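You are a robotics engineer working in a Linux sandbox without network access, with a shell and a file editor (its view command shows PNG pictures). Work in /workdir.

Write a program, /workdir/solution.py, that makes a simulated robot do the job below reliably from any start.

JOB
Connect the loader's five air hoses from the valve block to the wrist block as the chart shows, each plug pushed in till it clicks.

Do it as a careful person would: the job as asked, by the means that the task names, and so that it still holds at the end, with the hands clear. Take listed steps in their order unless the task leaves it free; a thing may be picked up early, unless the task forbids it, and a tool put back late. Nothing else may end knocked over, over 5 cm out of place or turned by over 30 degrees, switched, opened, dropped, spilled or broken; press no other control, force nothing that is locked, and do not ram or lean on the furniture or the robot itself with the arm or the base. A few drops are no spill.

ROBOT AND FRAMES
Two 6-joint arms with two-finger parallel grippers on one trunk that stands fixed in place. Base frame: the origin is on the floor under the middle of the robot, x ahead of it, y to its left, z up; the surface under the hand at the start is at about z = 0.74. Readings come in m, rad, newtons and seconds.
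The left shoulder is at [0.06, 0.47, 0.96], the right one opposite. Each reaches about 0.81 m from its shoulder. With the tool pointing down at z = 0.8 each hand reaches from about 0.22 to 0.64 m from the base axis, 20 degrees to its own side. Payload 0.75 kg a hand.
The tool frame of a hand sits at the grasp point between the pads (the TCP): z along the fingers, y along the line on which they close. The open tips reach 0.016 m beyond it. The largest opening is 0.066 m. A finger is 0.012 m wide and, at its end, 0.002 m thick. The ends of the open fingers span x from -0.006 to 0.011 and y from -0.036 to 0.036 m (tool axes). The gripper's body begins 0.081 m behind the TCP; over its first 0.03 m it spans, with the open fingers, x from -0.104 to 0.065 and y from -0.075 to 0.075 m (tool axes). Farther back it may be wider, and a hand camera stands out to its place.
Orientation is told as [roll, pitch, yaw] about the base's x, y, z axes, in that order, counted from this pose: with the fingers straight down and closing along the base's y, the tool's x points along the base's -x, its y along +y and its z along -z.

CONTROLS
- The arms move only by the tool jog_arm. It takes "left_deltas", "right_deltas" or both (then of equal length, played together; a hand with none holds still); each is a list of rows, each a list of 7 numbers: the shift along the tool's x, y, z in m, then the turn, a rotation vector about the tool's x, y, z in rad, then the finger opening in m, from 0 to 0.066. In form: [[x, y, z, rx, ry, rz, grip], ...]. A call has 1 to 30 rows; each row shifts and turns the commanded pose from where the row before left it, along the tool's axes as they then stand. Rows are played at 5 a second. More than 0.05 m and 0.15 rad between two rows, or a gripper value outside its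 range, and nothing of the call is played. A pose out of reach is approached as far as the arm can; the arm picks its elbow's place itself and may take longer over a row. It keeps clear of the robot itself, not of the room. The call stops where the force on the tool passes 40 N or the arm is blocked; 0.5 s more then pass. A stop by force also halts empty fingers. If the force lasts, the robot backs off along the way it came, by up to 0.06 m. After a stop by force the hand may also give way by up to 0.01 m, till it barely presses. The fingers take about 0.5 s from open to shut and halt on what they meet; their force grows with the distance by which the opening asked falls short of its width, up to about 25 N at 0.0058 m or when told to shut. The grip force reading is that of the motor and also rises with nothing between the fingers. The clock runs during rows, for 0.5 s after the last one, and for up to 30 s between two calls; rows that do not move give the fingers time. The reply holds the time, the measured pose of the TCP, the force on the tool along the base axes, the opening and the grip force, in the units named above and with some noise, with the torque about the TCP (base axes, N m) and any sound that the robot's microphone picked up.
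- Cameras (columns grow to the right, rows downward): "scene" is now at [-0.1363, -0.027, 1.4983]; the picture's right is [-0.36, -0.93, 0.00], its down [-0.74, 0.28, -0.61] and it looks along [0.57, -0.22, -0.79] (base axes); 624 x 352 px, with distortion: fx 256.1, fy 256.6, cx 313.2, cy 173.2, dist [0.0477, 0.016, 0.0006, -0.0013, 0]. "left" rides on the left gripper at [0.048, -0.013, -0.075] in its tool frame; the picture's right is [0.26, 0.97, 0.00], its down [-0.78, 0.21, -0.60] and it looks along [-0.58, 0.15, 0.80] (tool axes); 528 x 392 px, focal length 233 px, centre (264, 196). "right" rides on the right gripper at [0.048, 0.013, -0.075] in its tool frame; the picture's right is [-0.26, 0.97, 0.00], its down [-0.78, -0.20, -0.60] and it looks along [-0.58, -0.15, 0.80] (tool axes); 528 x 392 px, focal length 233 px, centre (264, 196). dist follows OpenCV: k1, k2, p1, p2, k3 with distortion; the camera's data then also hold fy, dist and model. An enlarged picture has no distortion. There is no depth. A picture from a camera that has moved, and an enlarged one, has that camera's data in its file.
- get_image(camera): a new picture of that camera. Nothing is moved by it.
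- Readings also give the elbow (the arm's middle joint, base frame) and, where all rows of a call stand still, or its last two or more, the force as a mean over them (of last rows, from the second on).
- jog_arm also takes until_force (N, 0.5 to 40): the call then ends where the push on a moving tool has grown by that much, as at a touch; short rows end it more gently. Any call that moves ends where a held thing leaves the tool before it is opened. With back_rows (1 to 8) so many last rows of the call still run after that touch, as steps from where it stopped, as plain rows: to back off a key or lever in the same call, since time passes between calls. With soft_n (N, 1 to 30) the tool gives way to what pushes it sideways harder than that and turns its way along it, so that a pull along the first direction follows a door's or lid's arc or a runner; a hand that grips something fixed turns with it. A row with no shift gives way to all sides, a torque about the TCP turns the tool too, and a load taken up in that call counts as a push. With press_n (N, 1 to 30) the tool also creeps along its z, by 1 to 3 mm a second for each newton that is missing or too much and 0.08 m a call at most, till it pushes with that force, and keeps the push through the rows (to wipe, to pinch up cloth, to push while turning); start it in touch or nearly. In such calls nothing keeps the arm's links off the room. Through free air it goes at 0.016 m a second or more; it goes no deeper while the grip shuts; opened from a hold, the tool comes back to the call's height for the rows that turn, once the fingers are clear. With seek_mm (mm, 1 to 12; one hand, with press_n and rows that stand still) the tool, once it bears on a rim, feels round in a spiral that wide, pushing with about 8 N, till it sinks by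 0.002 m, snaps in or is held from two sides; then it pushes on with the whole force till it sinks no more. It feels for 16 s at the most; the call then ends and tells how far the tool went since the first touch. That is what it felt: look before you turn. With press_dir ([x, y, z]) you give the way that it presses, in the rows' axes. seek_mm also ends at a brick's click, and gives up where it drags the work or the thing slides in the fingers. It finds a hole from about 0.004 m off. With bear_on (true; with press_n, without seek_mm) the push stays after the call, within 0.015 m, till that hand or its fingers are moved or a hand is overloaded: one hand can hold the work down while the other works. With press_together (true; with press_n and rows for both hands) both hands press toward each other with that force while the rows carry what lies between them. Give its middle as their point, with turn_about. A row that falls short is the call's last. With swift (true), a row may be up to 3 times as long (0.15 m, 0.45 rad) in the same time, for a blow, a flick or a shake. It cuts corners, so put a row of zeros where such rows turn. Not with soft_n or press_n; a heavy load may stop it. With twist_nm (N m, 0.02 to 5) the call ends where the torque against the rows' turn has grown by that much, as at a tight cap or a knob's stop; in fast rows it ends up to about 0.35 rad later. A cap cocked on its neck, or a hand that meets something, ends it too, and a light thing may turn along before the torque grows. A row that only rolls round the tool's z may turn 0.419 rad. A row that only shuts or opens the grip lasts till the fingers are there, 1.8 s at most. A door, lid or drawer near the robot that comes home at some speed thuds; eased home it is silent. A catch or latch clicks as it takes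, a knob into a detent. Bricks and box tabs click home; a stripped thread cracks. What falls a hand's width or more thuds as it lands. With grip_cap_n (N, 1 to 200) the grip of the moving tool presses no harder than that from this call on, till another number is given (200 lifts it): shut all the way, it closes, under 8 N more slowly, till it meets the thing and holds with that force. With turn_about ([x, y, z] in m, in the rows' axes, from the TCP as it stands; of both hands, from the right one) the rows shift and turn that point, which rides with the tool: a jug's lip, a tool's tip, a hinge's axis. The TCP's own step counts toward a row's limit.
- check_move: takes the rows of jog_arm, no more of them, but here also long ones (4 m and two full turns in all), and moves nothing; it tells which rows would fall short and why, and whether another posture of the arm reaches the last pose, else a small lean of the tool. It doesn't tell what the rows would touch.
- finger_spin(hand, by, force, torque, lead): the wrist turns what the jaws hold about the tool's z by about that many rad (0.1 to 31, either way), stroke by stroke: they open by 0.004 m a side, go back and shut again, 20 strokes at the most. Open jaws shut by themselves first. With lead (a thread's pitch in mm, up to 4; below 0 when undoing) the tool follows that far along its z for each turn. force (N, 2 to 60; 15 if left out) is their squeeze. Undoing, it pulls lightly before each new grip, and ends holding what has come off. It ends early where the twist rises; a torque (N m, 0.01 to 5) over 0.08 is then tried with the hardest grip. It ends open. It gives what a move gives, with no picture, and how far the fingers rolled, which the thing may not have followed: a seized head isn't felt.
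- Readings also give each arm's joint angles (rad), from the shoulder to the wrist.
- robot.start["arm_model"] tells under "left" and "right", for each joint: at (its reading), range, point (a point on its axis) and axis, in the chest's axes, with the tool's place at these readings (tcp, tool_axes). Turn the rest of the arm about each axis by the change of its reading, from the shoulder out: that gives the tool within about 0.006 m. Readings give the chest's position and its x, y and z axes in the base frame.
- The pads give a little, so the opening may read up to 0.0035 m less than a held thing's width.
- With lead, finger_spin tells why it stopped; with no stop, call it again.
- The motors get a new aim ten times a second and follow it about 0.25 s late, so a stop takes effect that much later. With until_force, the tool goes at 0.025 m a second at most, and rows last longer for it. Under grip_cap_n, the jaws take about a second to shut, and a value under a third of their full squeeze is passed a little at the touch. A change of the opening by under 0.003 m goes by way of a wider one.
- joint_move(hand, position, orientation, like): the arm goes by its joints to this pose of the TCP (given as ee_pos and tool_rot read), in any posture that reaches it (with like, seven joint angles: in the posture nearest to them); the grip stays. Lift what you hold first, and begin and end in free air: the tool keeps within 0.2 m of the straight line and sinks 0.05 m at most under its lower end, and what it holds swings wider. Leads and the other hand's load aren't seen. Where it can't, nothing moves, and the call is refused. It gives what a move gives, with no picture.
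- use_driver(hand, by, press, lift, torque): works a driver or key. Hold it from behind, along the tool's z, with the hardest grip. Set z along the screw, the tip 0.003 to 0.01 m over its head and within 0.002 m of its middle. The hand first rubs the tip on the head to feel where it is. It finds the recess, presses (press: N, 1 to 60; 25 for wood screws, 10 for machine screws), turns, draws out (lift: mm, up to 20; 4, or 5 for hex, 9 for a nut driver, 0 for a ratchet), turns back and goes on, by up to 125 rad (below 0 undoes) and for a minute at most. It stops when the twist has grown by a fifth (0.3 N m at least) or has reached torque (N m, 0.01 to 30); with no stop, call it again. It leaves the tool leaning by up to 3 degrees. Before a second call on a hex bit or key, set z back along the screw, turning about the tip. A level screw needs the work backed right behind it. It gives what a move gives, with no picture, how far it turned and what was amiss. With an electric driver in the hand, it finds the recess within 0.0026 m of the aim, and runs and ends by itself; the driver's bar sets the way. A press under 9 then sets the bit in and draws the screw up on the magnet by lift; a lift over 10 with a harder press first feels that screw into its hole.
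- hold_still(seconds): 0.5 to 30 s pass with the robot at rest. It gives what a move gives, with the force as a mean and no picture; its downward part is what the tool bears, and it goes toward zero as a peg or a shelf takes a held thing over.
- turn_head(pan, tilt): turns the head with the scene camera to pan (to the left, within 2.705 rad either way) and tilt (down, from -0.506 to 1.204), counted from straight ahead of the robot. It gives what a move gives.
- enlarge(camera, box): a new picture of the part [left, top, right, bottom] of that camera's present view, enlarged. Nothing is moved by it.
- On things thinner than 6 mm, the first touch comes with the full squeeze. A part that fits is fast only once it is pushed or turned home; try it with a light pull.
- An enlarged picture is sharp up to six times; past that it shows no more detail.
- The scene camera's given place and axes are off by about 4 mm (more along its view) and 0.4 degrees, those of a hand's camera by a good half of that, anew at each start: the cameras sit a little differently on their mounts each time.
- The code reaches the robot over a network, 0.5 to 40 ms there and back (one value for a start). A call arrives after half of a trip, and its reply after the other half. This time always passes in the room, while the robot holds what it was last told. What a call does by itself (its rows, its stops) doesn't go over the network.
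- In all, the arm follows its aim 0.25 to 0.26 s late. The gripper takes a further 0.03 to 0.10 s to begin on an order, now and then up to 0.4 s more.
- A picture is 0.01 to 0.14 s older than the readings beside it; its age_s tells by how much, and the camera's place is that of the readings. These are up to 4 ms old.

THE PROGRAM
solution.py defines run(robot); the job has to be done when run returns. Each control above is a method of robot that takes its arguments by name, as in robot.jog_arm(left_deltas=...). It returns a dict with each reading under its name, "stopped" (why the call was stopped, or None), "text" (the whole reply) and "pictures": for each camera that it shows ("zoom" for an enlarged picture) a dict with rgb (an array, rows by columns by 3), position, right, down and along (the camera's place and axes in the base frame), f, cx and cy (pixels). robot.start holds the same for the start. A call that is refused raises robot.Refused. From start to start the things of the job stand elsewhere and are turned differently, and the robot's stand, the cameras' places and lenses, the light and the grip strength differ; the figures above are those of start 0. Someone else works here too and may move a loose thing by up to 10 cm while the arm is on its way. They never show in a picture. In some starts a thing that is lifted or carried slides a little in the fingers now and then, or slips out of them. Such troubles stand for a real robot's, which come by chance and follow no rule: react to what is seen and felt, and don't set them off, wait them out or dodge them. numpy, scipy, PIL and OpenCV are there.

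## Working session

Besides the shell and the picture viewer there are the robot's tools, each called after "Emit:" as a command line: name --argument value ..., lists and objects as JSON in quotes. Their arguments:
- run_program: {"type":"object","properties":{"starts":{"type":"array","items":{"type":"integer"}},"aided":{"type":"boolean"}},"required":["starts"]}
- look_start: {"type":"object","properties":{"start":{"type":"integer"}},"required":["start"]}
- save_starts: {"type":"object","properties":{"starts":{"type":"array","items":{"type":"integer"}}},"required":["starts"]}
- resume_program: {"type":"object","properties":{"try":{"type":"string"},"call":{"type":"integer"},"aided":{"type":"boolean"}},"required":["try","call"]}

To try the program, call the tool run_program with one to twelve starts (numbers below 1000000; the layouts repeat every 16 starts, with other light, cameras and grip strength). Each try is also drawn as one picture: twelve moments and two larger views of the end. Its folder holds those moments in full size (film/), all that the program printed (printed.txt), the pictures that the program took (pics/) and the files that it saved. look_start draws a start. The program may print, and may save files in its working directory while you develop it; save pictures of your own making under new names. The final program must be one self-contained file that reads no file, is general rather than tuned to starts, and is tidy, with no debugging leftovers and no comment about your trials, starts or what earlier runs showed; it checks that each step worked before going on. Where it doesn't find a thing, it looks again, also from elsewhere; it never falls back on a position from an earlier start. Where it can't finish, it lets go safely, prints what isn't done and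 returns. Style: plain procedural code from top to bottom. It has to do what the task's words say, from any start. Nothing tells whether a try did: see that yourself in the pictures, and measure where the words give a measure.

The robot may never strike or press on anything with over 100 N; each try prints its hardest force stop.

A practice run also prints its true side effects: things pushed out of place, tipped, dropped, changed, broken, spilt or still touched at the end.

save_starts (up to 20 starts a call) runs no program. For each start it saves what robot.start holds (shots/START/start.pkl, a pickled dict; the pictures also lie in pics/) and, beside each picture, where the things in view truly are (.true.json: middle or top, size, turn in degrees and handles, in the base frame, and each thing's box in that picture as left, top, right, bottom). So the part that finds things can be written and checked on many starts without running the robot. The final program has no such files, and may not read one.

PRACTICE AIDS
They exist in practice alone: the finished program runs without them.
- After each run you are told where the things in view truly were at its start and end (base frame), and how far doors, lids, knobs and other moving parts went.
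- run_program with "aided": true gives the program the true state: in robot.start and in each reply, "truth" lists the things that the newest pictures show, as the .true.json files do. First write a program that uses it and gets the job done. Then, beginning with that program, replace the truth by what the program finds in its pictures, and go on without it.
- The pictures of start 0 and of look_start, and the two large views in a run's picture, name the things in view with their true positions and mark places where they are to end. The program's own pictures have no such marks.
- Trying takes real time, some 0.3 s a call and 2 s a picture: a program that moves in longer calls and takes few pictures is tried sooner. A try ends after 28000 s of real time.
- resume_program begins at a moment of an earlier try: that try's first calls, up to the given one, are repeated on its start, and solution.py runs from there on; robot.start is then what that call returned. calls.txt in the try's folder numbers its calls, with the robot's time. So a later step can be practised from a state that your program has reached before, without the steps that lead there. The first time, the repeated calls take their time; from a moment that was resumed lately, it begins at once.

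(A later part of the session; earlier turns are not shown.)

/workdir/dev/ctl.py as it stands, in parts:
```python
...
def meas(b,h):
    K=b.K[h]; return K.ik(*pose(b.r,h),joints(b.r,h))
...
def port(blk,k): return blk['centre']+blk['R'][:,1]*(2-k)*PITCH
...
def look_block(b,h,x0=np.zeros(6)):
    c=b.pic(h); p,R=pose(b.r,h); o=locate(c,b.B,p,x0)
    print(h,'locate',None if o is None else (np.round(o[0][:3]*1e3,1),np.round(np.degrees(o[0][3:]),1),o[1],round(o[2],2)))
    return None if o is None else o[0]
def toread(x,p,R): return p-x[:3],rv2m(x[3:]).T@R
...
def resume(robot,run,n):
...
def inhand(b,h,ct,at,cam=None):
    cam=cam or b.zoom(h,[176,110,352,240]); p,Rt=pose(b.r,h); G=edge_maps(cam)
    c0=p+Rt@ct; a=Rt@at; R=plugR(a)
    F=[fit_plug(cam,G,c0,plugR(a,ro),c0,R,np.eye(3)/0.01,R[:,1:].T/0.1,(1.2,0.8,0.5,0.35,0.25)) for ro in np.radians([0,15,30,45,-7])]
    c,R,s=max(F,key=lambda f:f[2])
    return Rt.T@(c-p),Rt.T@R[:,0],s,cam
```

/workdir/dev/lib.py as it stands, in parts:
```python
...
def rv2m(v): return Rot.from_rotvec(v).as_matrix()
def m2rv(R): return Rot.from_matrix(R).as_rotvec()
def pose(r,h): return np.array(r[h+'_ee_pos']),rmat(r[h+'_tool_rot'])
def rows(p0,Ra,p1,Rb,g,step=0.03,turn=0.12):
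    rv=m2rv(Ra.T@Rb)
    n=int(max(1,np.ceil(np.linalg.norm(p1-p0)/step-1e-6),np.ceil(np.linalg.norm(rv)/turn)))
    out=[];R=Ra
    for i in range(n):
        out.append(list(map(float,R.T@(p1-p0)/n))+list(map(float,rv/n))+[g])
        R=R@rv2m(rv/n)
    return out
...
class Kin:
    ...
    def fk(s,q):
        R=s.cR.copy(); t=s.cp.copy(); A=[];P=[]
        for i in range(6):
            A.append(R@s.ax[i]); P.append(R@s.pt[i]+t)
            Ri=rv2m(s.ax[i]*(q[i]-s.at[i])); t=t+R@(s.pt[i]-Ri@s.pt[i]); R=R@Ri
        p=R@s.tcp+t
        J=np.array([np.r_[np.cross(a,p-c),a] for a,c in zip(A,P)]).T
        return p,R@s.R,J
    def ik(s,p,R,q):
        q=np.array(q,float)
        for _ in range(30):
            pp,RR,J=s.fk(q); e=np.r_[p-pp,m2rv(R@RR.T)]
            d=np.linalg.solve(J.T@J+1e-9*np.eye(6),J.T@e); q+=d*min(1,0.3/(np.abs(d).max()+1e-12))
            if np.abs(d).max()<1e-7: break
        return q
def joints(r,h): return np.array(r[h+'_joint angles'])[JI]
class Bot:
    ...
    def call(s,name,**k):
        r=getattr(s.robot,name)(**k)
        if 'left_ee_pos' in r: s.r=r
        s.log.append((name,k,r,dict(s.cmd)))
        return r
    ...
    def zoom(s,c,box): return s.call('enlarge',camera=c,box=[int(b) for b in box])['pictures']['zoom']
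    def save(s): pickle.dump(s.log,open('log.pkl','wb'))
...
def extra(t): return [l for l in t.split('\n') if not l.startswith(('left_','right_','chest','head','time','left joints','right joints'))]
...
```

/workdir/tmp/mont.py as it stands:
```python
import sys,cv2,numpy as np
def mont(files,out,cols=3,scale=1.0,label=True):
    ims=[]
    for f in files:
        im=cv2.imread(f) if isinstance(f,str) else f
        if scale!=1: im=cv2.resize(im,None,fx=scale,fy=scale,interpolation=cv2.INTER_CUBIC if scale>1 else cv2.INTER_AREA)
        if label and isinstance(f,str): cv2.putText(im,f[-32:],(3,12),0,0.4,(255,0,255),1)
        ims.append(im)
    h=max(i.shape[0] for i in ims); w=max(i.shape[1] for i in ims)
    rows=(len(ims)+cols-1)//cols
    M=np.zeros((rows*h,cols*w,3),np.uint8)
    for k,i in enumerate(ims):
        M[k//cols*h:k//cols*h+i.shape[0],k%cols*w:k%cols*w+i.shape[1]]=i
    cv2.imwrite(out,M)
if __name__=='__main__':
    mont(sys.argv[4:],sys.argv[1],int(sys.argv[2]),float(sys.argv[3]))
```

View /workdir/tmp/a.png

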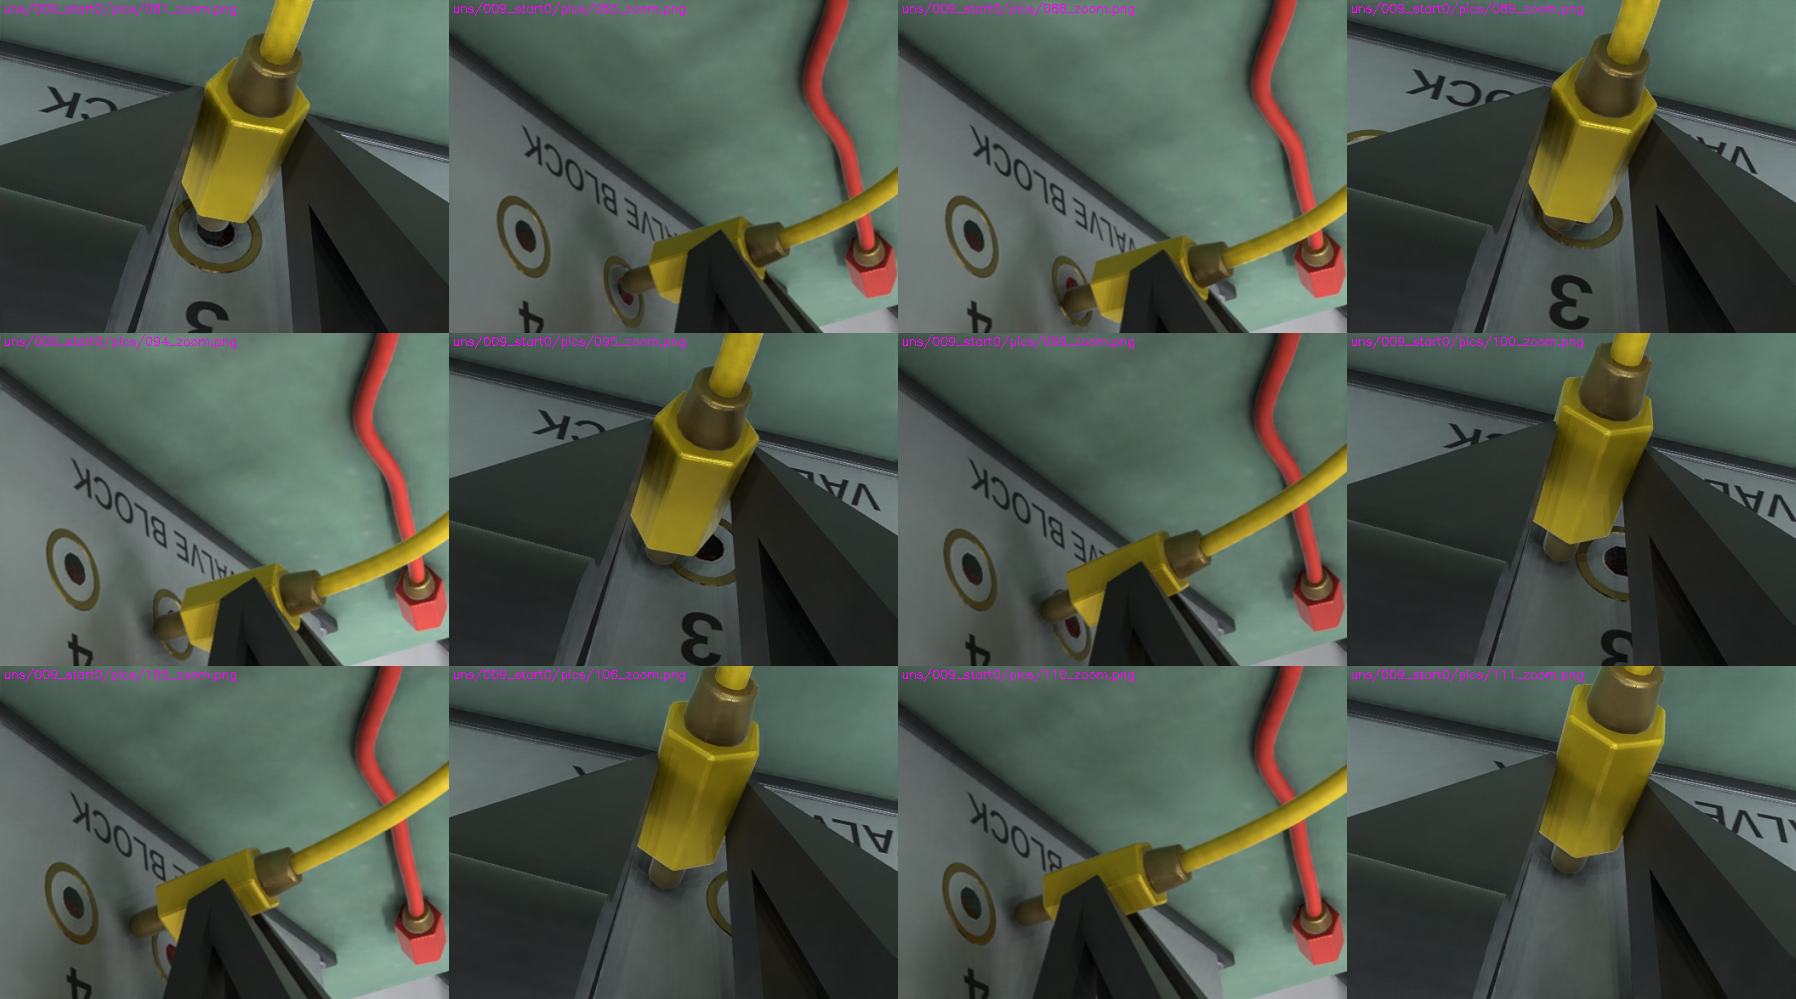

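```bash
cd /workdir; cat > tmp/an7.py <<'E'
import sys; sys.path.insert(0,'dev')
from lib import *
np.set_printoptions(precision=2,suppress=True,linewidth=200)
for run,h,sl in (('009_start0','left',slice(8,None)),('004_start0','right',slice(105,203))):
    log=pickle.load(open(f'runs/{run}/log.pkl','rb')); K=Kin(log[0][2],h); A=[];Y=[];A2=[];Y2=[]
    for n,k,r,cmd in log[sl]:
        if n!='jog_arm': continue
        q=K.ik(*pose(r,h),joints(r,h)); o=K.ik(*cmd[h],q)-q; J=K.fk(q)[2]
        M=-np.linalg.pinv(J[:3].T); A.append(np.c_[M*o,M]); Y.append(r[h+'_force'])
        M=-np.linalg.inv(J.T); A2.append(np.c_[M*o,M]); Y2.append(np.r_[r[h+'_force'],r[h+'_ft_torque']])
    for A_,Y_ in ((A,Y),(A2,Y2)):
        A_=np.vstack(A_);Y_=np.concatenate(Y_); x=np.linalg.lstsq(A_,Y_,rcond=1e-7)[0]; print(run,x,np.std(A_@x-Y_),np.std(Y_))
    A_=np.array(A2)[:,3:].reshape(-1,12);Y_=np.array(Y2)[:,3:].ravel(); x=np.linalg.lstsq(A_,Y_,rcond=1e-7)[0]; print('  torque only',x,np.std(A_@x-Y_),np.std(Y_))
    if h=='left':
        for n,k,r,cmd in log[-28::4]:
            if n=='jog_arm': print(r[h+'_force'],r[h+'_ft_torque'],r[h+'_joint angles'])
E
python3 tmp/an7.py
```

```text
009_start0 [     55.62      99.28     270.71     230.97     159.96 -266281.39      -1.15      -2.31       1.91       3.94      -4.01   -2313.42] 1.708869100439698 7.703183467872319
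009_start0 [101.32  74.18 101.08  46.1  -43.16 -19.33   0.21  -0.77  -1.79   0.05  -1.66   0.07] 1.898505304605924 5.4501590326466784
  torque only [-2.68 -1.04  1.06 -0.23  3.04  6.55 -0.09 -0.35 -0.5  -0.1  -0.24 -0.04] 0.06106743018967706 0.07344847822539712
[-9.0, 8.0, -0.9] [-0.05, -0.04, 0.11] [0.805, 0.803, 0.0, 1.203, -0.187, 0.899, 0.92]
[-14.9, 11.0, 2.4] [-0.05, -0.07, 0.1] [0.808, 0.815, 0.0, 1.175, -0.178, 0.92, 0.909]
[-18.2, 11.0, 2.2] [-0.07, -0.06, 0.13] [0.808, 0.831, 0.0, 1.15, -0.168, 0.935, 0.894]
[-26.3, 14.6, 3.6] [-0.01, 0.08, 0.16] [0.81, 0.906, 0.0, 1.016, -0.14, 1.011, 0.846]
004_start0 [    44.85    101.22    343.76    451.57    314.33 -46282.1      -0.27     -1.16      1.08      1.85      0.3   -4828.43] 1.9606756282991036 4.397443140375951
004_start0 [  25.64  105.22   66.47    6.67 -136.58   17.87   -0.18    0.54   -0.69    0.19   -0.69    0.14] 1.5269968477746774 3.110830965065424
  torque only [-29.88  -0.62   4.92  -7.91  -0.16  14.9    0.11   0.16  -0.24   0.01  -0.24  -0.06] 0.03796153322085094 0.06267700860289527
```

```bash
cd /workdir; cat > tmp/an7.py <<'E'
import sys; sys.path.insert(0,'dev')
from lib import *
np.set_printoptions(precision=2,suppress=True,linewidth=200)
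h='left';log=pickle.load(open(f'runs/009_start0/log.pkl','rb')); K=Kin(log[0][2],h);O=[];T=[]
for n,k,r,cmd in log[-28:]:
    if n!='jog_arm': continue
    q=K.ik(*pose(r,h),joints(r,h)); o=K.ik(*cmd[h],q)-q; J=K.fk(q)[2]
    t=J.T@np.r_[r[h+'_force'],r[h+'_ft_torque']]; O.append(o);T.append(t); print(np.round(o*1e3),t)
O=np.array(O)[2:];T=np.array(T)[2:]
for j in range(6): print(np.polyfit(O[:,j],T[:,j],1),np.corrcoef(O[:,j],T[:,j])[0,1])
print(J)
E
python3 tmp/an7.py
```

```text
[  1. -16.  -1.  -3.  -2.   1.] [-0.46  2.12  1.69  0.04  0.54  0.06]
[-2. -8. -6. -4. -1. -1.] [-0.1   1.64  2.2   0.14  1.07  0.05]
[ -6.  -0. -11.  -8.  -6.  -2.] [0.09 2.29 4.04 0.37 2.29 0.12]
[-11.   4. -12. -10. -11.  -4.] [1.09 1.43 4.56 0.64 2.99 0.11]
[-16.   4. -14. -13. -12.  -4.] [1.23 1.29 4.88 0.67 3.29 0.1 ]
[-21.   3. -14. -17. -16.  -2.] [1.76 1.01 4.88 0.86 3.41 0.16]
[-25.   4. -20. -18. -15.  -3.] [2.56 1.78 5.61 1.1  3.71 0.14]
[-29.   3. -20. -19. -17.  -4.] [1.95 2.45 5.83 1.03 3.8  0.15]
[-32.   3. -23. -22. -17.  -4.] [2.99 1.3  5.91 1.27 4.21 0.16]
[-37.   1. -22. -26. -22.  -4.] [3.5  2.33 6.83 1.48 4.63 0.14]
[-41.  -1. -21. -27. -23.  -2.] [3.57 2.14 7.02 1.47 4.91 0.11]
[-45.  -4. -17. -26. -29.  -2.] [3.52 3.42 7.76 1.55 5.13 0.18]
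[-49.  -1. -22. -27. -26.  -3.] [3.91 3.17 7.41 1.6  4.96 0.15]
[-53.  -2. -20. -27. -31.  -5.] [3.83 1.83 7.22 1.58 5.4  0.19]
[-56.  -3. -19. -30. -31.  -3.] [4.52 2.47 7.41 1.77 5.39 0.16]
[-60.  -7. -10. -31. -39.  -1.] [3.99 2.81 7.91 1.66 5.8  0.16]
[-73.84   0.21] -0.9584037746240938
[-156.04    2.14] -0.7329149826709656
[-120.12    4.14] -0.4203645667951489
[-58.77  -0.04] -0.9863507326883524
[-110.41    1.95] -0.9731563397089439
[-1.43  0.14] -0.06768698675982121
[[-0.42 -0.11 -0.2  -0.13 -0.12  0.  ]
 [-0.43  0.11  0.21 -0.11  0.15  0.  ]
 [-0.   -0.6  -0.32 -0.02 -0.04  0.  ]
 [ 0.    0.72  0.72 -0.65  0.75 -0.23]
 [ 0.    0.69  0.69  0.68  0.65  0.07]
 [-1.    0.   -0.    0.33  0.13  0.97]]
```

```bash
cd /workdir; cat >> dev/ctl.py <<'E'
def play(b,h,poses,**k):
    rw=[]; p0,Ra=b.cmd[h]
    for p,R in poses: rw+=rows(p0,Ra,p,R,b.g[h],0.045,0.14); p0,Ra=p,R
    b.cmd[h]=(p0,Ra); r=b.call('jog_arm',**{h+'_deltas':rw},**k)
    if r['stopped']: print('STOP',r['stopped'])
    return r
EDGE={h:np.array([[-4.5,-20,-7,-6,-4,-5],[4.5,5,8,6,2,5]])*1e-3 for h in('left','right')}
def creep(b,h,p,R,extra_q=0,learn=True,dbg=False,speed=0.001):
    K=b.K[h]; q=meas(b,h); qs=K.ik(p,R,q); e=qs-q; lo,hi=EDGE[h]; pm=pose(b.r,h)[0]
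    up=e>0.0008; dn=e<-0.0008; mid=(lo+hi)/2; o=K.ik(*b.cmd[h],q)-q-extra_q
    edge=np.where(up,hi,np.where(dn,lo,np.clip(o,mid+0.7*(lo-mid),mid+0.7*(hi-mid)))); e=e*(up|dn)
    n=int(np.clip(np.ceil(np.linalg.norm(p-pm)/speed),2,12))
    Q=[q+extra_q+mid+0.85*(edge-mid)]+[q+extra_q+edge+e*(i+1)/n for i in range(n)]
    r=play(b,h,[K.fk(x)[:2] for x in Q])
    q2=meas(b,h); o=Q[-1]-extra_q-q2; mv=q2-q
    if learn:
        hi+=np.where(up&((mv>0.0008)|(o>hi)),0.6*(o-hi),0); lo+=np.where(dn&((mv<-0.0008)|(o<lo)),0.6*(o-lo),0)
    if dbg: print('  creep err',np.round((pose(r,h)[0]-p)*1e3,1),'e',np.round(e*1e3),'mv',np.round(mv*1e3),'o',np.round(o*1e3),r[h+'_force'],extra(r['text']))
    return r
def settle(b,h,p,R,n=6,tol=0.0009,dbg=False):
    for it in range(n):
        pm,Rm=pose(b.r,h)
        if np.linalg.norm(p-pm)<tol and np.linalg.norm(m2rv(Rm.T@R))<0.012: break
        creep(b,h,p,R,dbg=dbg)
    return p-pose(b.r,h)[0]
E
cat > solution.py <<'E'
import sys; sys.path.insert(0,'/workdir/dev')
from ctl import *
def run(robot):
    b=resume(robot,'007_start0',53); B=b.B; h='left'
    try:
        Q=port(B[0],2); ax=B[0]['R'][:,0]
        ct,at=np.array([-0.0016,0.0028,0.0152]),np.array([-0.946,0.03,0.32])
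        x=np.r_[np.array([7.8,-0.6,-6.5])*1e-3,np.radians([3.8,-1.1,-1.2])]
        def state(tag):
            nonlocal ct,at,x
            ct,at,s,cam=inhand(b,h,ct,at); x=look_block(b,h,x); p,R=pose(b.r,h); Rt=rv2m(x[3:])@R
            tip=p+x[:3]+Rt@(ct+at*NOSE_TIP)
            print(tag,'score %.2f'%s,ct,at,'tip-port',np.round((tip-Q)*1e3,1),'axis',Rt@at)
            return Rt
        for d in (0.012,0.004):
            Rt=state('align'); Rn=rv2m(np.cross(Rt@at,ax))@Rt
            P=Q-d*ax-Rn@(ct+at*NOSE_TIP); print(settle(b,h,*toread(x,P,Rn),n=5,dbg=True))
        Rt=state('ready'); b.zoom('right',[220,130,330,212])
        P=Q-Rt@(ct+at*NOSE_TIP); p0,Ra=toread(x,P,Rt)
        for d in (-2,0,2,4,6,8,10,12,14):
            r=creep(b,h,p0+ax*d*1e-3,Ra,learn=d<1,dbg=True)
            if d in(0,6,14): b.zoom('right',[220,130,330,212]); b.zoom(h,[176,110,352,240])
        print(EDGE[h])
    finally: b.save()
E
```

```text
(no output)
```

Emit:
resume_program --try "runs/007_start0" --call 53

```text
start 0: the program ran to its end; ended at 94 s after 32 calls; force stops 0; side effects: ah yellow hose a is still touched; picture: runs/010_start0/film.png
truly, at the start (base frame, m): green air hose middle [0.325, -0.167, 0.744]; green hose plug middle [0.371, 0.058, 0.748], turned 50.0 degrees; green hose plug middle [0.315, -0.397, 0.748], turned 116.0 degrees; blue air hose middle [0.239, -0.004, 0.744]; blue hose plug middle [0.282, -0.231, 0.748], turned 21.0 degrees; white air hose middle [0.28, -0.101, 0.75]; white hose plug middle [0.307, 0.124, 0.748], turned 165.0 degrees; white hose plug middle [0.323, -0.323, 0.748], turned 21.0 degrees; red air hose middle [0.421, -0.021, 0.745]; red hose plug middle [0.478, 0.203, 0.748], turned 27.0 degrees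; red hose plug middle [0.361, -0.243, 0.748], turned 106.0 degrees; yellow air hose middle [0.435, -0.074, 0.743]; yellow hose plug middle [0.403, 0.154, 0.748], turned 53.0 degrees; yellow hose plug middle [0.443, -0.3, 0.748], turned 36.0 degrees; new cartridge middle [0.385, -0.5, 0.77], turned 90.0 degrees
truly, at the end (base frame, m): green air hose middle [0.325, -0.167, 0.744]; green hose plug middle [0.371, 0.058, 0.748], turned 50.0 degrees; green hose plug middle [0.315, -0.397, 0.748], turned 116.0 degrees; blue air hose middle [0.239, -0.004, 0.744]; blue hose plug middle [0.282, -0.231, 0.748], turned 21.0 degrees; white air hose middle [0.28, -0.101, 0.75]; white hose plug middle [0.307, 0.124, 0.748], turned 165.0 degrees; white hose plug middle [0.323, -0.323, 0.748], turned 21.0 degrees; red air hose middle [0.418, -0.02, 0.745]; red hose plug middle [0.478, 0.203, 0.748], turned 63.0 degrees; red hose plug middle [0.361, -0.243, 0.748], turned -5.0 degrees; yellow air hose middle [0.425, -0.079, 0.75]; yellow hose plug middle [0.499, 0.079, 0.782], turned -61.0 degrees; yellow hose plug middle [0.448, -0.3, 0.748], turned 173.0 degrees; hose chart middle [0.738, -0.055, 0.873], turned -85.0 degrees
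-0.0017  0.0034  0.0166] [-0.9591  0.0048  0.283 ] tip-port [-11.5   1.8   1.9] axis [ 0.9992 -0.0207  0.0348]
  creep err [-1.8  0.2 -0.3] e [-17.  39. -81.  46.  61. -36.] mv [-17.  38. -79.  54.  66. -38.] o [-5.  7. -5. -8. -5. -0.] [-7.3, 7.7, 1.2] []
  creep err [ 0.2 -1.3  0.3] e [-0.  1. -2. -8. -4.  2.] mv [ 0.  4. -9. -4. -1.  2.] o [ -4.   3.   3. -14. -11.   7.] [-4.3, 5.0, 2.2] []
  creep err [ 1.8 -0.1  0.2] e [-0. -3.  7. -4. -3. -0.] mv [ -1.   0.   1. -10.  -2.  -0.] o [ -2. -23.  15.  -7. -10.   6.] [6.6, -8.1, -2.5] []
  creep err [-0.8 -0.8 -1.1] e [ 1. -3.  6.  5. -1. -0.] mv [ 2. -2.  7.  8. -3.  5.] o [  4. -23.  12.  -8.  -7.   1.] [8.0, -7.6, -3.4] []
  creep err [-1.5  1.6 -1.8] e [-1. -2. -0. -3.  2. -5.] mv [-1. -3.  8. -5.  0. -1.] o [ -5. -21.   2.  -6.  -1.  -5.] [3.9, -4.3, -3.3] []
[ 0.0015 -0.0016  0.0018]
left locate (array([ 6.5, -0.3, -5.8]), array([ 3.5, -0.7, -1.5]), 8, 0.09)
ready score 0.66 [-0.0015  0.0033  0.0161] [-0.9598  0.0072  0.2807] tip-port [-5.7  1.9 -1.5] axis [ 1.      0.0027 -0.0022]
  creep err [-0.8  1.5 -0.4] e [ -3.  11. -28.   3.  15.  -7.] mv [ -2.  10. -23.  -3.  19.  -2.] o [-6.  6. -5. -1. -5. -8.] [-7.1, 7.2, 2.5] []
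  creep err [-0.8  0.5  0.2] e [ -4.   7. -14.   7.   1.  -9.] mv [ -1.   6. -15.   2.   8.  -4.] o [ -8.   6.  -2.   2. -11. -12.] [-7.7, 7.5, 1.8] []
  creep err [-1.  -0.2  0.7] e [ -5.   5.  -9.   7.  -3. -10.] mv [ -5.   5. -12.  14.   5. -13.] o [ -7.   6.   0.  -7. -16.  -6.] [-7.7, 6.3, 2.9] []
  creep err [-2.  -0.1  0.5] e [-2.  6. -7. -6. -3. -0.] mv [-1.  3. -6. -1.  4. -2.] o [ -8.   8.  -3. -13. -16.  -4.] [-11.5, 8.8, 2.5] []
  creep err [-1.9 -0.2  0.1] e [ -4.   7. -11.  -4.  -3.  -3.] mv [ -2.   7. -12.   1.   6.  -8.] o [ -9.   6.  -1. -12. -17.  -4.] [-8.2, 6.5, 3.8] []
  creep err [-3.2 -0.3 -0.3] e [-4.  6. -9. -3. -4.  1.] mv [-0.  4. -6. -1.  3.  6.] o [-11.   7.  -6.  -9. -15.   2.] [-6.7, 3.9, 4.6] []
  creep err [-5.  -0.2 -1.1] e [ -7.   7. -13.  -1.  -3.  -9.] mv [ -1.   5.  -7.   5.   7. -17.] o [-12.   8.  -9. -13. -18.  -2.] [-13.5, 10.8, 4.4] []
  creep err [-6.2 -1.4 -2.3] e [ -8.   8. -16.  -4.  -5.   4.] mv [  1.  11. -18.   1.  12.   8.] o [-16.   2.  -1. -13. -26.   3.] [-6.5, 3.2, 2.7] []
  creep err [-8.1 -1.2 -2.7] e [-11.   2.  -9.  -4. -13.  -8.] mv [ -1.   5.  -9.   3.  11. -13.] o [-17.   3.  -2. -14. -32.  -4.] [-14.2, 10.5, 3.8] []
[[-0.0071 -0.0218 -0.0024 -0.0072 -0.0084 -0.0095]
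 [ 0.0042  0.0055  0.0123  0.     -0.008   0.0075]]
```

```bash
cd /workdir; python3 tmp/mont.py tmp/a.png 4 0.85 $(ls runs/010_start0/pics/*zoom.png | tail -8); head -9 runs/010_start0/printed.txt
```

```text
left locate (array([ 7.6, -0.6, -6.7]), array([ 3.4, -1.3, -1.3]), 5, 0.11)
align score 0.63 [-0.0008  0.0024  0.0158] [-0.946   0.0243  0.3233] tip-port [-21.8   3.5  -3.8] axis [0.9996 0.0206 0.0204]
  creep err [-1.4 -1.1  0.8] e [-19.  22. -64.  46.  40. -80.] mv [-18.  21. -66.  57.  45. -85.] o [-5.  6. -5. -5. -3. -0.] [-7.5, 6.5, 0.7] []
  creep err [-0.8  0.  -0.8] e [ -0.   1.   2. -11.  -5.   5.] mv [-1.  1.  6. -6. -8.  3.] o [ -2.   6.   5. -11.  -1.   7.] [0.8, -0.3, 2.3] []
  creep err [-0.7  0.5 -0.6] e [ 0.  0. -3. -5.  3.  2.] mv [-0. -0. -1. -2.  3.  0.] o [ -2.   2.  -8. -12.  -1.   8.] [-4.4, 5.0, 0.4] []
  creep err [ 1.5 -0.9  2.7] e [ 0.  0. -3. -3.  0.  2.] mv [ -1.  -0. -10.  -1.   5.   2.] o [ -2.   3.   0. -12.  -6.   8.] [-5.6, 6.2, 1.3] []
  creep err [0.8 0.9 0.6] e [ 1.  1.  8. -2. -5.  0.] mv [ 0.  2.  2. -6.  4.  5.] o [  5.   4.  11.  -8. -11.   1.] [-1.8, 1.5, 1.8] []
[-0.0008 -0.0009 -0.0006]
left locate (array([ 6.3, -0.3, -5.7]), array([ 3.3, -0.9, -1.5]), 6, 0.08)
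```

View /workdir/tmp/a.png

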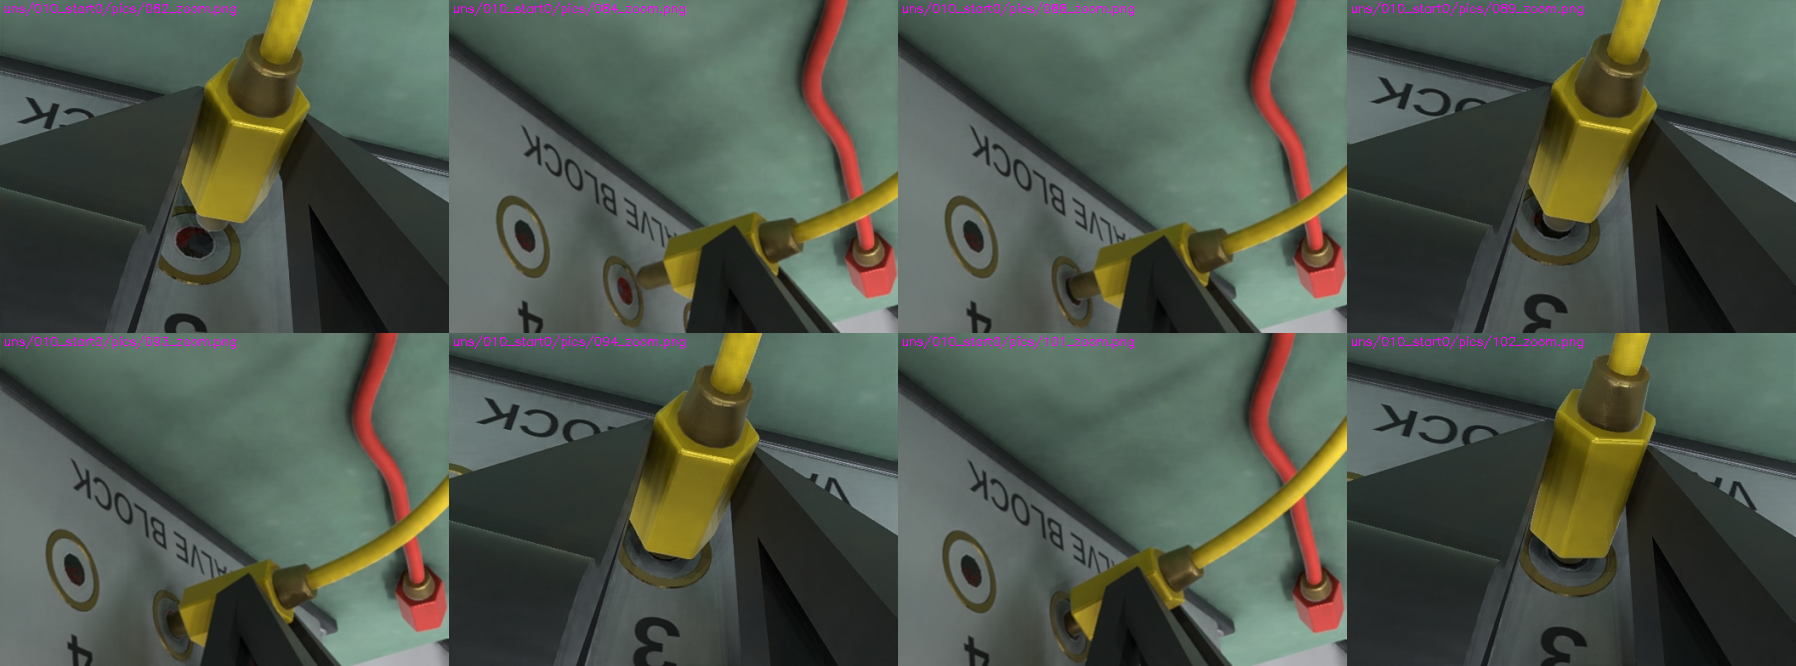

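```bash
cd /workdir && ls -la . dev tmp runs && cat dev/lib.py
```

```text
.:
total 36
drwxr-xr-x  8 agent agent 4096 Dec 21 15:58 .
drwxr-xr-x 22 root  root  4096 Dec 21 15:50 ..
drwxr-xr-x  3 agent agent 4096 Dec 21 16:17 dev
drwxr-xr-x  2 agent agent 4096 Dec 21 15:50 pics
drwxr-xr-x 16 agent agent 4096 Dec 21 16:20 runs
drwxr-xr-x 18 agent agent 4096 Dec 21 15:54 shots
-rw-r--r--  1 agent agent 1184 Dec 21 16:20 solution.py
drwxr-xr-x  3 agent agent 4096 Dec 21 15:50 start0
drwxr-xr-x  2 agent agent 4096 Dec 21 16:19 tmp

dev:
total 40
drwxr-xr-x 3 agent agent 4096 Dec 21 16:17 .
drwxr-xr-x 8 agent agent 4096 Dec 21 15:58 ..
drwxr-xr-x 2 agent agent 4096 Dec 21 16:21 __pycache__
-rw-r--r-- 1 agent agent 4697 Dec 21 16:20 ctl.py
-rw-r--r-- 1 agent agent 3830 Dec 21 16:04 lib.py
-rw-r--r-- 1 agent agent 4445 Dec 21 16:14 plug.py
-rw-r--r-- 1 agent agent 5493 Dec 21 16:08 vis.py

runs:
total 64
drwxr-xr-x 16 agent agent 4096 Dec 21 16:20 .
drwxr-xr-x  8 agent agent 4096 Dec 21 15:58 ..
drwxr-xr-x  3 agent agent 4096 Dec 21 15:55 002_start1
drwxr-xr-x  4 agent agent 4096 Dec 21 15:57 003_start0
drwxr-xr-x  4 agent agent 4096 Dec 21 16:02 004_start0
drwxr-xr-x  4 agent agent 4096 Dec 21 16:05 005_start0
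drwxr-xr-x  4 agent agent 4096 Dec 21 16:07 006_start1
drwxr-xr-x  4 agent agent 4096 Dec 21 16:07 006_start2
drwxr-xr-x  4 agent agent 4096 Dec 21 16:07 006_start3
drwxr-xr-x  4 agent agent 4096 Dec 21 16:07 006_start4
drwxr-xr-x  4 agent agent 4096 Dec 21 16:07 006_start5
drwxr-xr-x  4 agent agent 4096 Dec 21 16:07 006_start6
drwxr-xr-x  4 agent agent 4096 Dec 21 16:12 007_start0
drwxr-xr-x  4 agent agent 4096 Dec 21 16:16 008_start0
drwxr-xr-x  4 agent agent 4096 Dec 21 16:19 009_start0
drwxr-xr-x  4 agent agent 4096 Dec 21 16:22 010_start0

tmp:
total 5740
drwxr-xr-x 2 agent agent    4096 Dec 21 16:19 .
drwxr-xr-x 8 agent agent    4096 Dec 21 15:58 ..
-rw-r--r-- 1 agent agent 1386774 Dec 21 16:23 a.png
-rw-r--r-- 1 agent agent    1408 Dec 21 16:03 an1.py
-rw-r--r-- 1 agent agent    1330 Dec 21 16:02 an2.py
-rw-r--r-- 1 agent agent     726 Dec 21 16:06 an3.py
-rw-r--r-- 1 agent agent    1562 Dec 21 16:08 an4.py
-rw-r--r-- 1 agent agent    1534 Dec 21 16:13 an5.py
-rw-r--r-- 1 agent agent    2693 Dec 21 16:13 an6.py
-rw-r--r-- 1 agent agent     569 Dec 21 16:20 an7.py
-rw-r--r-- 1 agent agent 2861414 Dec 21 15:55 b.png
-rw-r--r-- 1 agent agent 1582760 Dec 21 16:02 c.png
-rw-r--r-- 1 agent agent     763 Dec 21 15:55 mont.py
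import numpy as np, pickle
from scipy.spatial.transform import Rotation as Rot
R0=np.diag([-1.,1,-1])
def rmat(rpy): return Rot.from_euler('xyz',rpy).as_matrix()@R0
def rpy(R): return Rot.from_matrix(R@R0).as_euler('xyz')
def rv2m(v): return Rot.from_rotvec(v).as_matrix()
def m2rv(R): return Rot.from_matrix(R).as_rotvec()
def pose(r,h): return np.array(r[h+'_ee_pos']),rmat(r[h+'_tool_rot'])
def rows(p0,Ra,p1,Rb,g,step=0.03,turn=0.12):
    rv=m2rv(Ra.T@Rb)
    n=int(max(1,np.ceil(np.linalg.norm(p1-p0)/step-1e-6),np.ceil(np.linalg.norm(rv)/turn)))
    out=[];R=Ra
    for i in range(n):
        out.append(list(map(float,R.T@(p1-p0)/n))+list(map(float,rv/n))+[g])
        R=R@rv2m(rv/n)
    return out
JI=[0,1,3,4,5,6]
class Kin:
    def __init__(s,start,h):
        m=start['arm_model'][h]
        s.at=np.array(m['at'])[JI]; s.pt=np.array(m['point'])[JI]; s.ax=np.array(m['axis'])[JI]
        s.ax/=np.linalg.norm(s.ax,axis=1)[:,None]
        s.tcp=np.array(m['tcp']); U,_,V=np.linalg.svd(np.array(m['tool_axes']).T); s.R=U@V
        s.cp=np.array(start['chest position']); U,_,V=np.linalg.svd(np.array(start['chest axes']).T); s.cR=U@V
    def fk(s,q):
        R=s.cR.copy(); t=s.cp.copy(); A=[];P=[]
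        for i in range(6):
            A.append(R@s.ax[i]); P.append(R@s.pt[i]+t)
            Ri=rv2m(s.ax[i]*(q[i]-s.at[i])); t=t+R@(s.pt[i]-Ri@s.pt[i]); R=R@Ri
        p=R@s.tcp+t
        J=np.array([np.r_[np.cross(a,p-c),a] for a,c in zip(A,P)]).T
        return p,R@s.R,J
    def ik(s,p,R,q):
        q=np.array(q,float)
        for _ in range(30):
            pp,RR,J=s.fk(q); e=np.r_[p-pp,m2rv(R@RR.T)]
            d=np.linalg.solve(J.T@J+1e-9*np.eye(6),J.T@e); q+=d*min(1,0.3/(np.abs(d).max()+1e-12))
            if np.abs(d).max()<1e-7: break
        return q
def joints(r,h): return np.array(r[h+'_joint angles'])[JI]
class Bot:
    def __init__(s,robot):
        s.robot=robot; s.r=robot.start; s.log=[('start',{},robot.start,None)]
        s.cmd={h:pose(s.r,h) for h in('left','right')}; s.g={h:s.r[h+'_opening'] for h in('left','right')}
        s.g={h:min(0.066,max(0,v)) for h,v in s.g.items()}
    def call(s,name,**k):
        r=getattr(s.robot,name)(**k)
        if 'left_ee_pos' in r: s.r=r
        s.log.append((name,k,r,dict(s.cmd)))
        return r
    def go(s,h,p,R=None,g=None,step=0.03,turn=0.12,still=0,**k):
        p0,Ra=s.cmd[h]
        if R is None: R=Ra
        if g is not None: s.g[h]=g
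        rw=rows(p0,Ra,np.array(p,float),R,s.g[h],step,turn)+[[0,0,0,0,0,0,s.g[h]]]*still
        s.cmd[h]=(np.array(p,float),R)
        for i in range(0,len(rw),30):
            r=s.call('jog_arm',**{h+'_deltas':rw[i:i+30]},**k)
            if r['stopped']: print('STOP',r['stopped']); break
        return r
    def by(s,h,d,**k): return s.go(h,s.cmd[h][0]+np.array(d),**k)
    def pic(s,c): return s.call('get_image',camera=c)['pictures'][c]
    def zoom(s,c,box): return s.call('enlarge',camera=c,box=[int(b) for b in box])['pictures']['zoom']
    def save(s): pickle.dump(s.log,open('log.pkl','wb'))
def proj(c,P):
    P=np.atleast_2d(P)-c['position']; z=P@c['along']; x=P@c['right']/z; y=P@c['down']/z
    if 'dist' in c:
        k1,k2,p1,p2,k3=c['dist']; r2=x*x+y*y; d=1+k1*r2+k2*r2*r2+k3*r2**3
        x,y=x*d+2*p1*x*y+p2*(r2+2*x*x),y*d+p1*(r2+2*y*y)+2*p2*x*y
    return np.c_[c['f']*x+c['cx'],c.get('fy',c['f'])*y+c['cy']]
def ray(c,u,v): return c['along']+(u-c['cx'])/c['f']*c['right']+(v-c['cy'])/c['f']*c['down']
def onz(c,u,v,z):
    d=ray(c,u,v); return c['position']+d*(z-c['position'][2])/d[2]
def extra(t): return [l for l in t.split('\n') if not l.startswith(('left_','right_','chest','head','time','left joints','right joints'))]
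def frame(z,x):
    z=np.array(z,float); z/=np.linalg.norm(z); x=np.array(x,float); x-=z*(x@z); x/=np.linalg.norm(x)
    return np.c_[x,np.cross(z,x),z]
```

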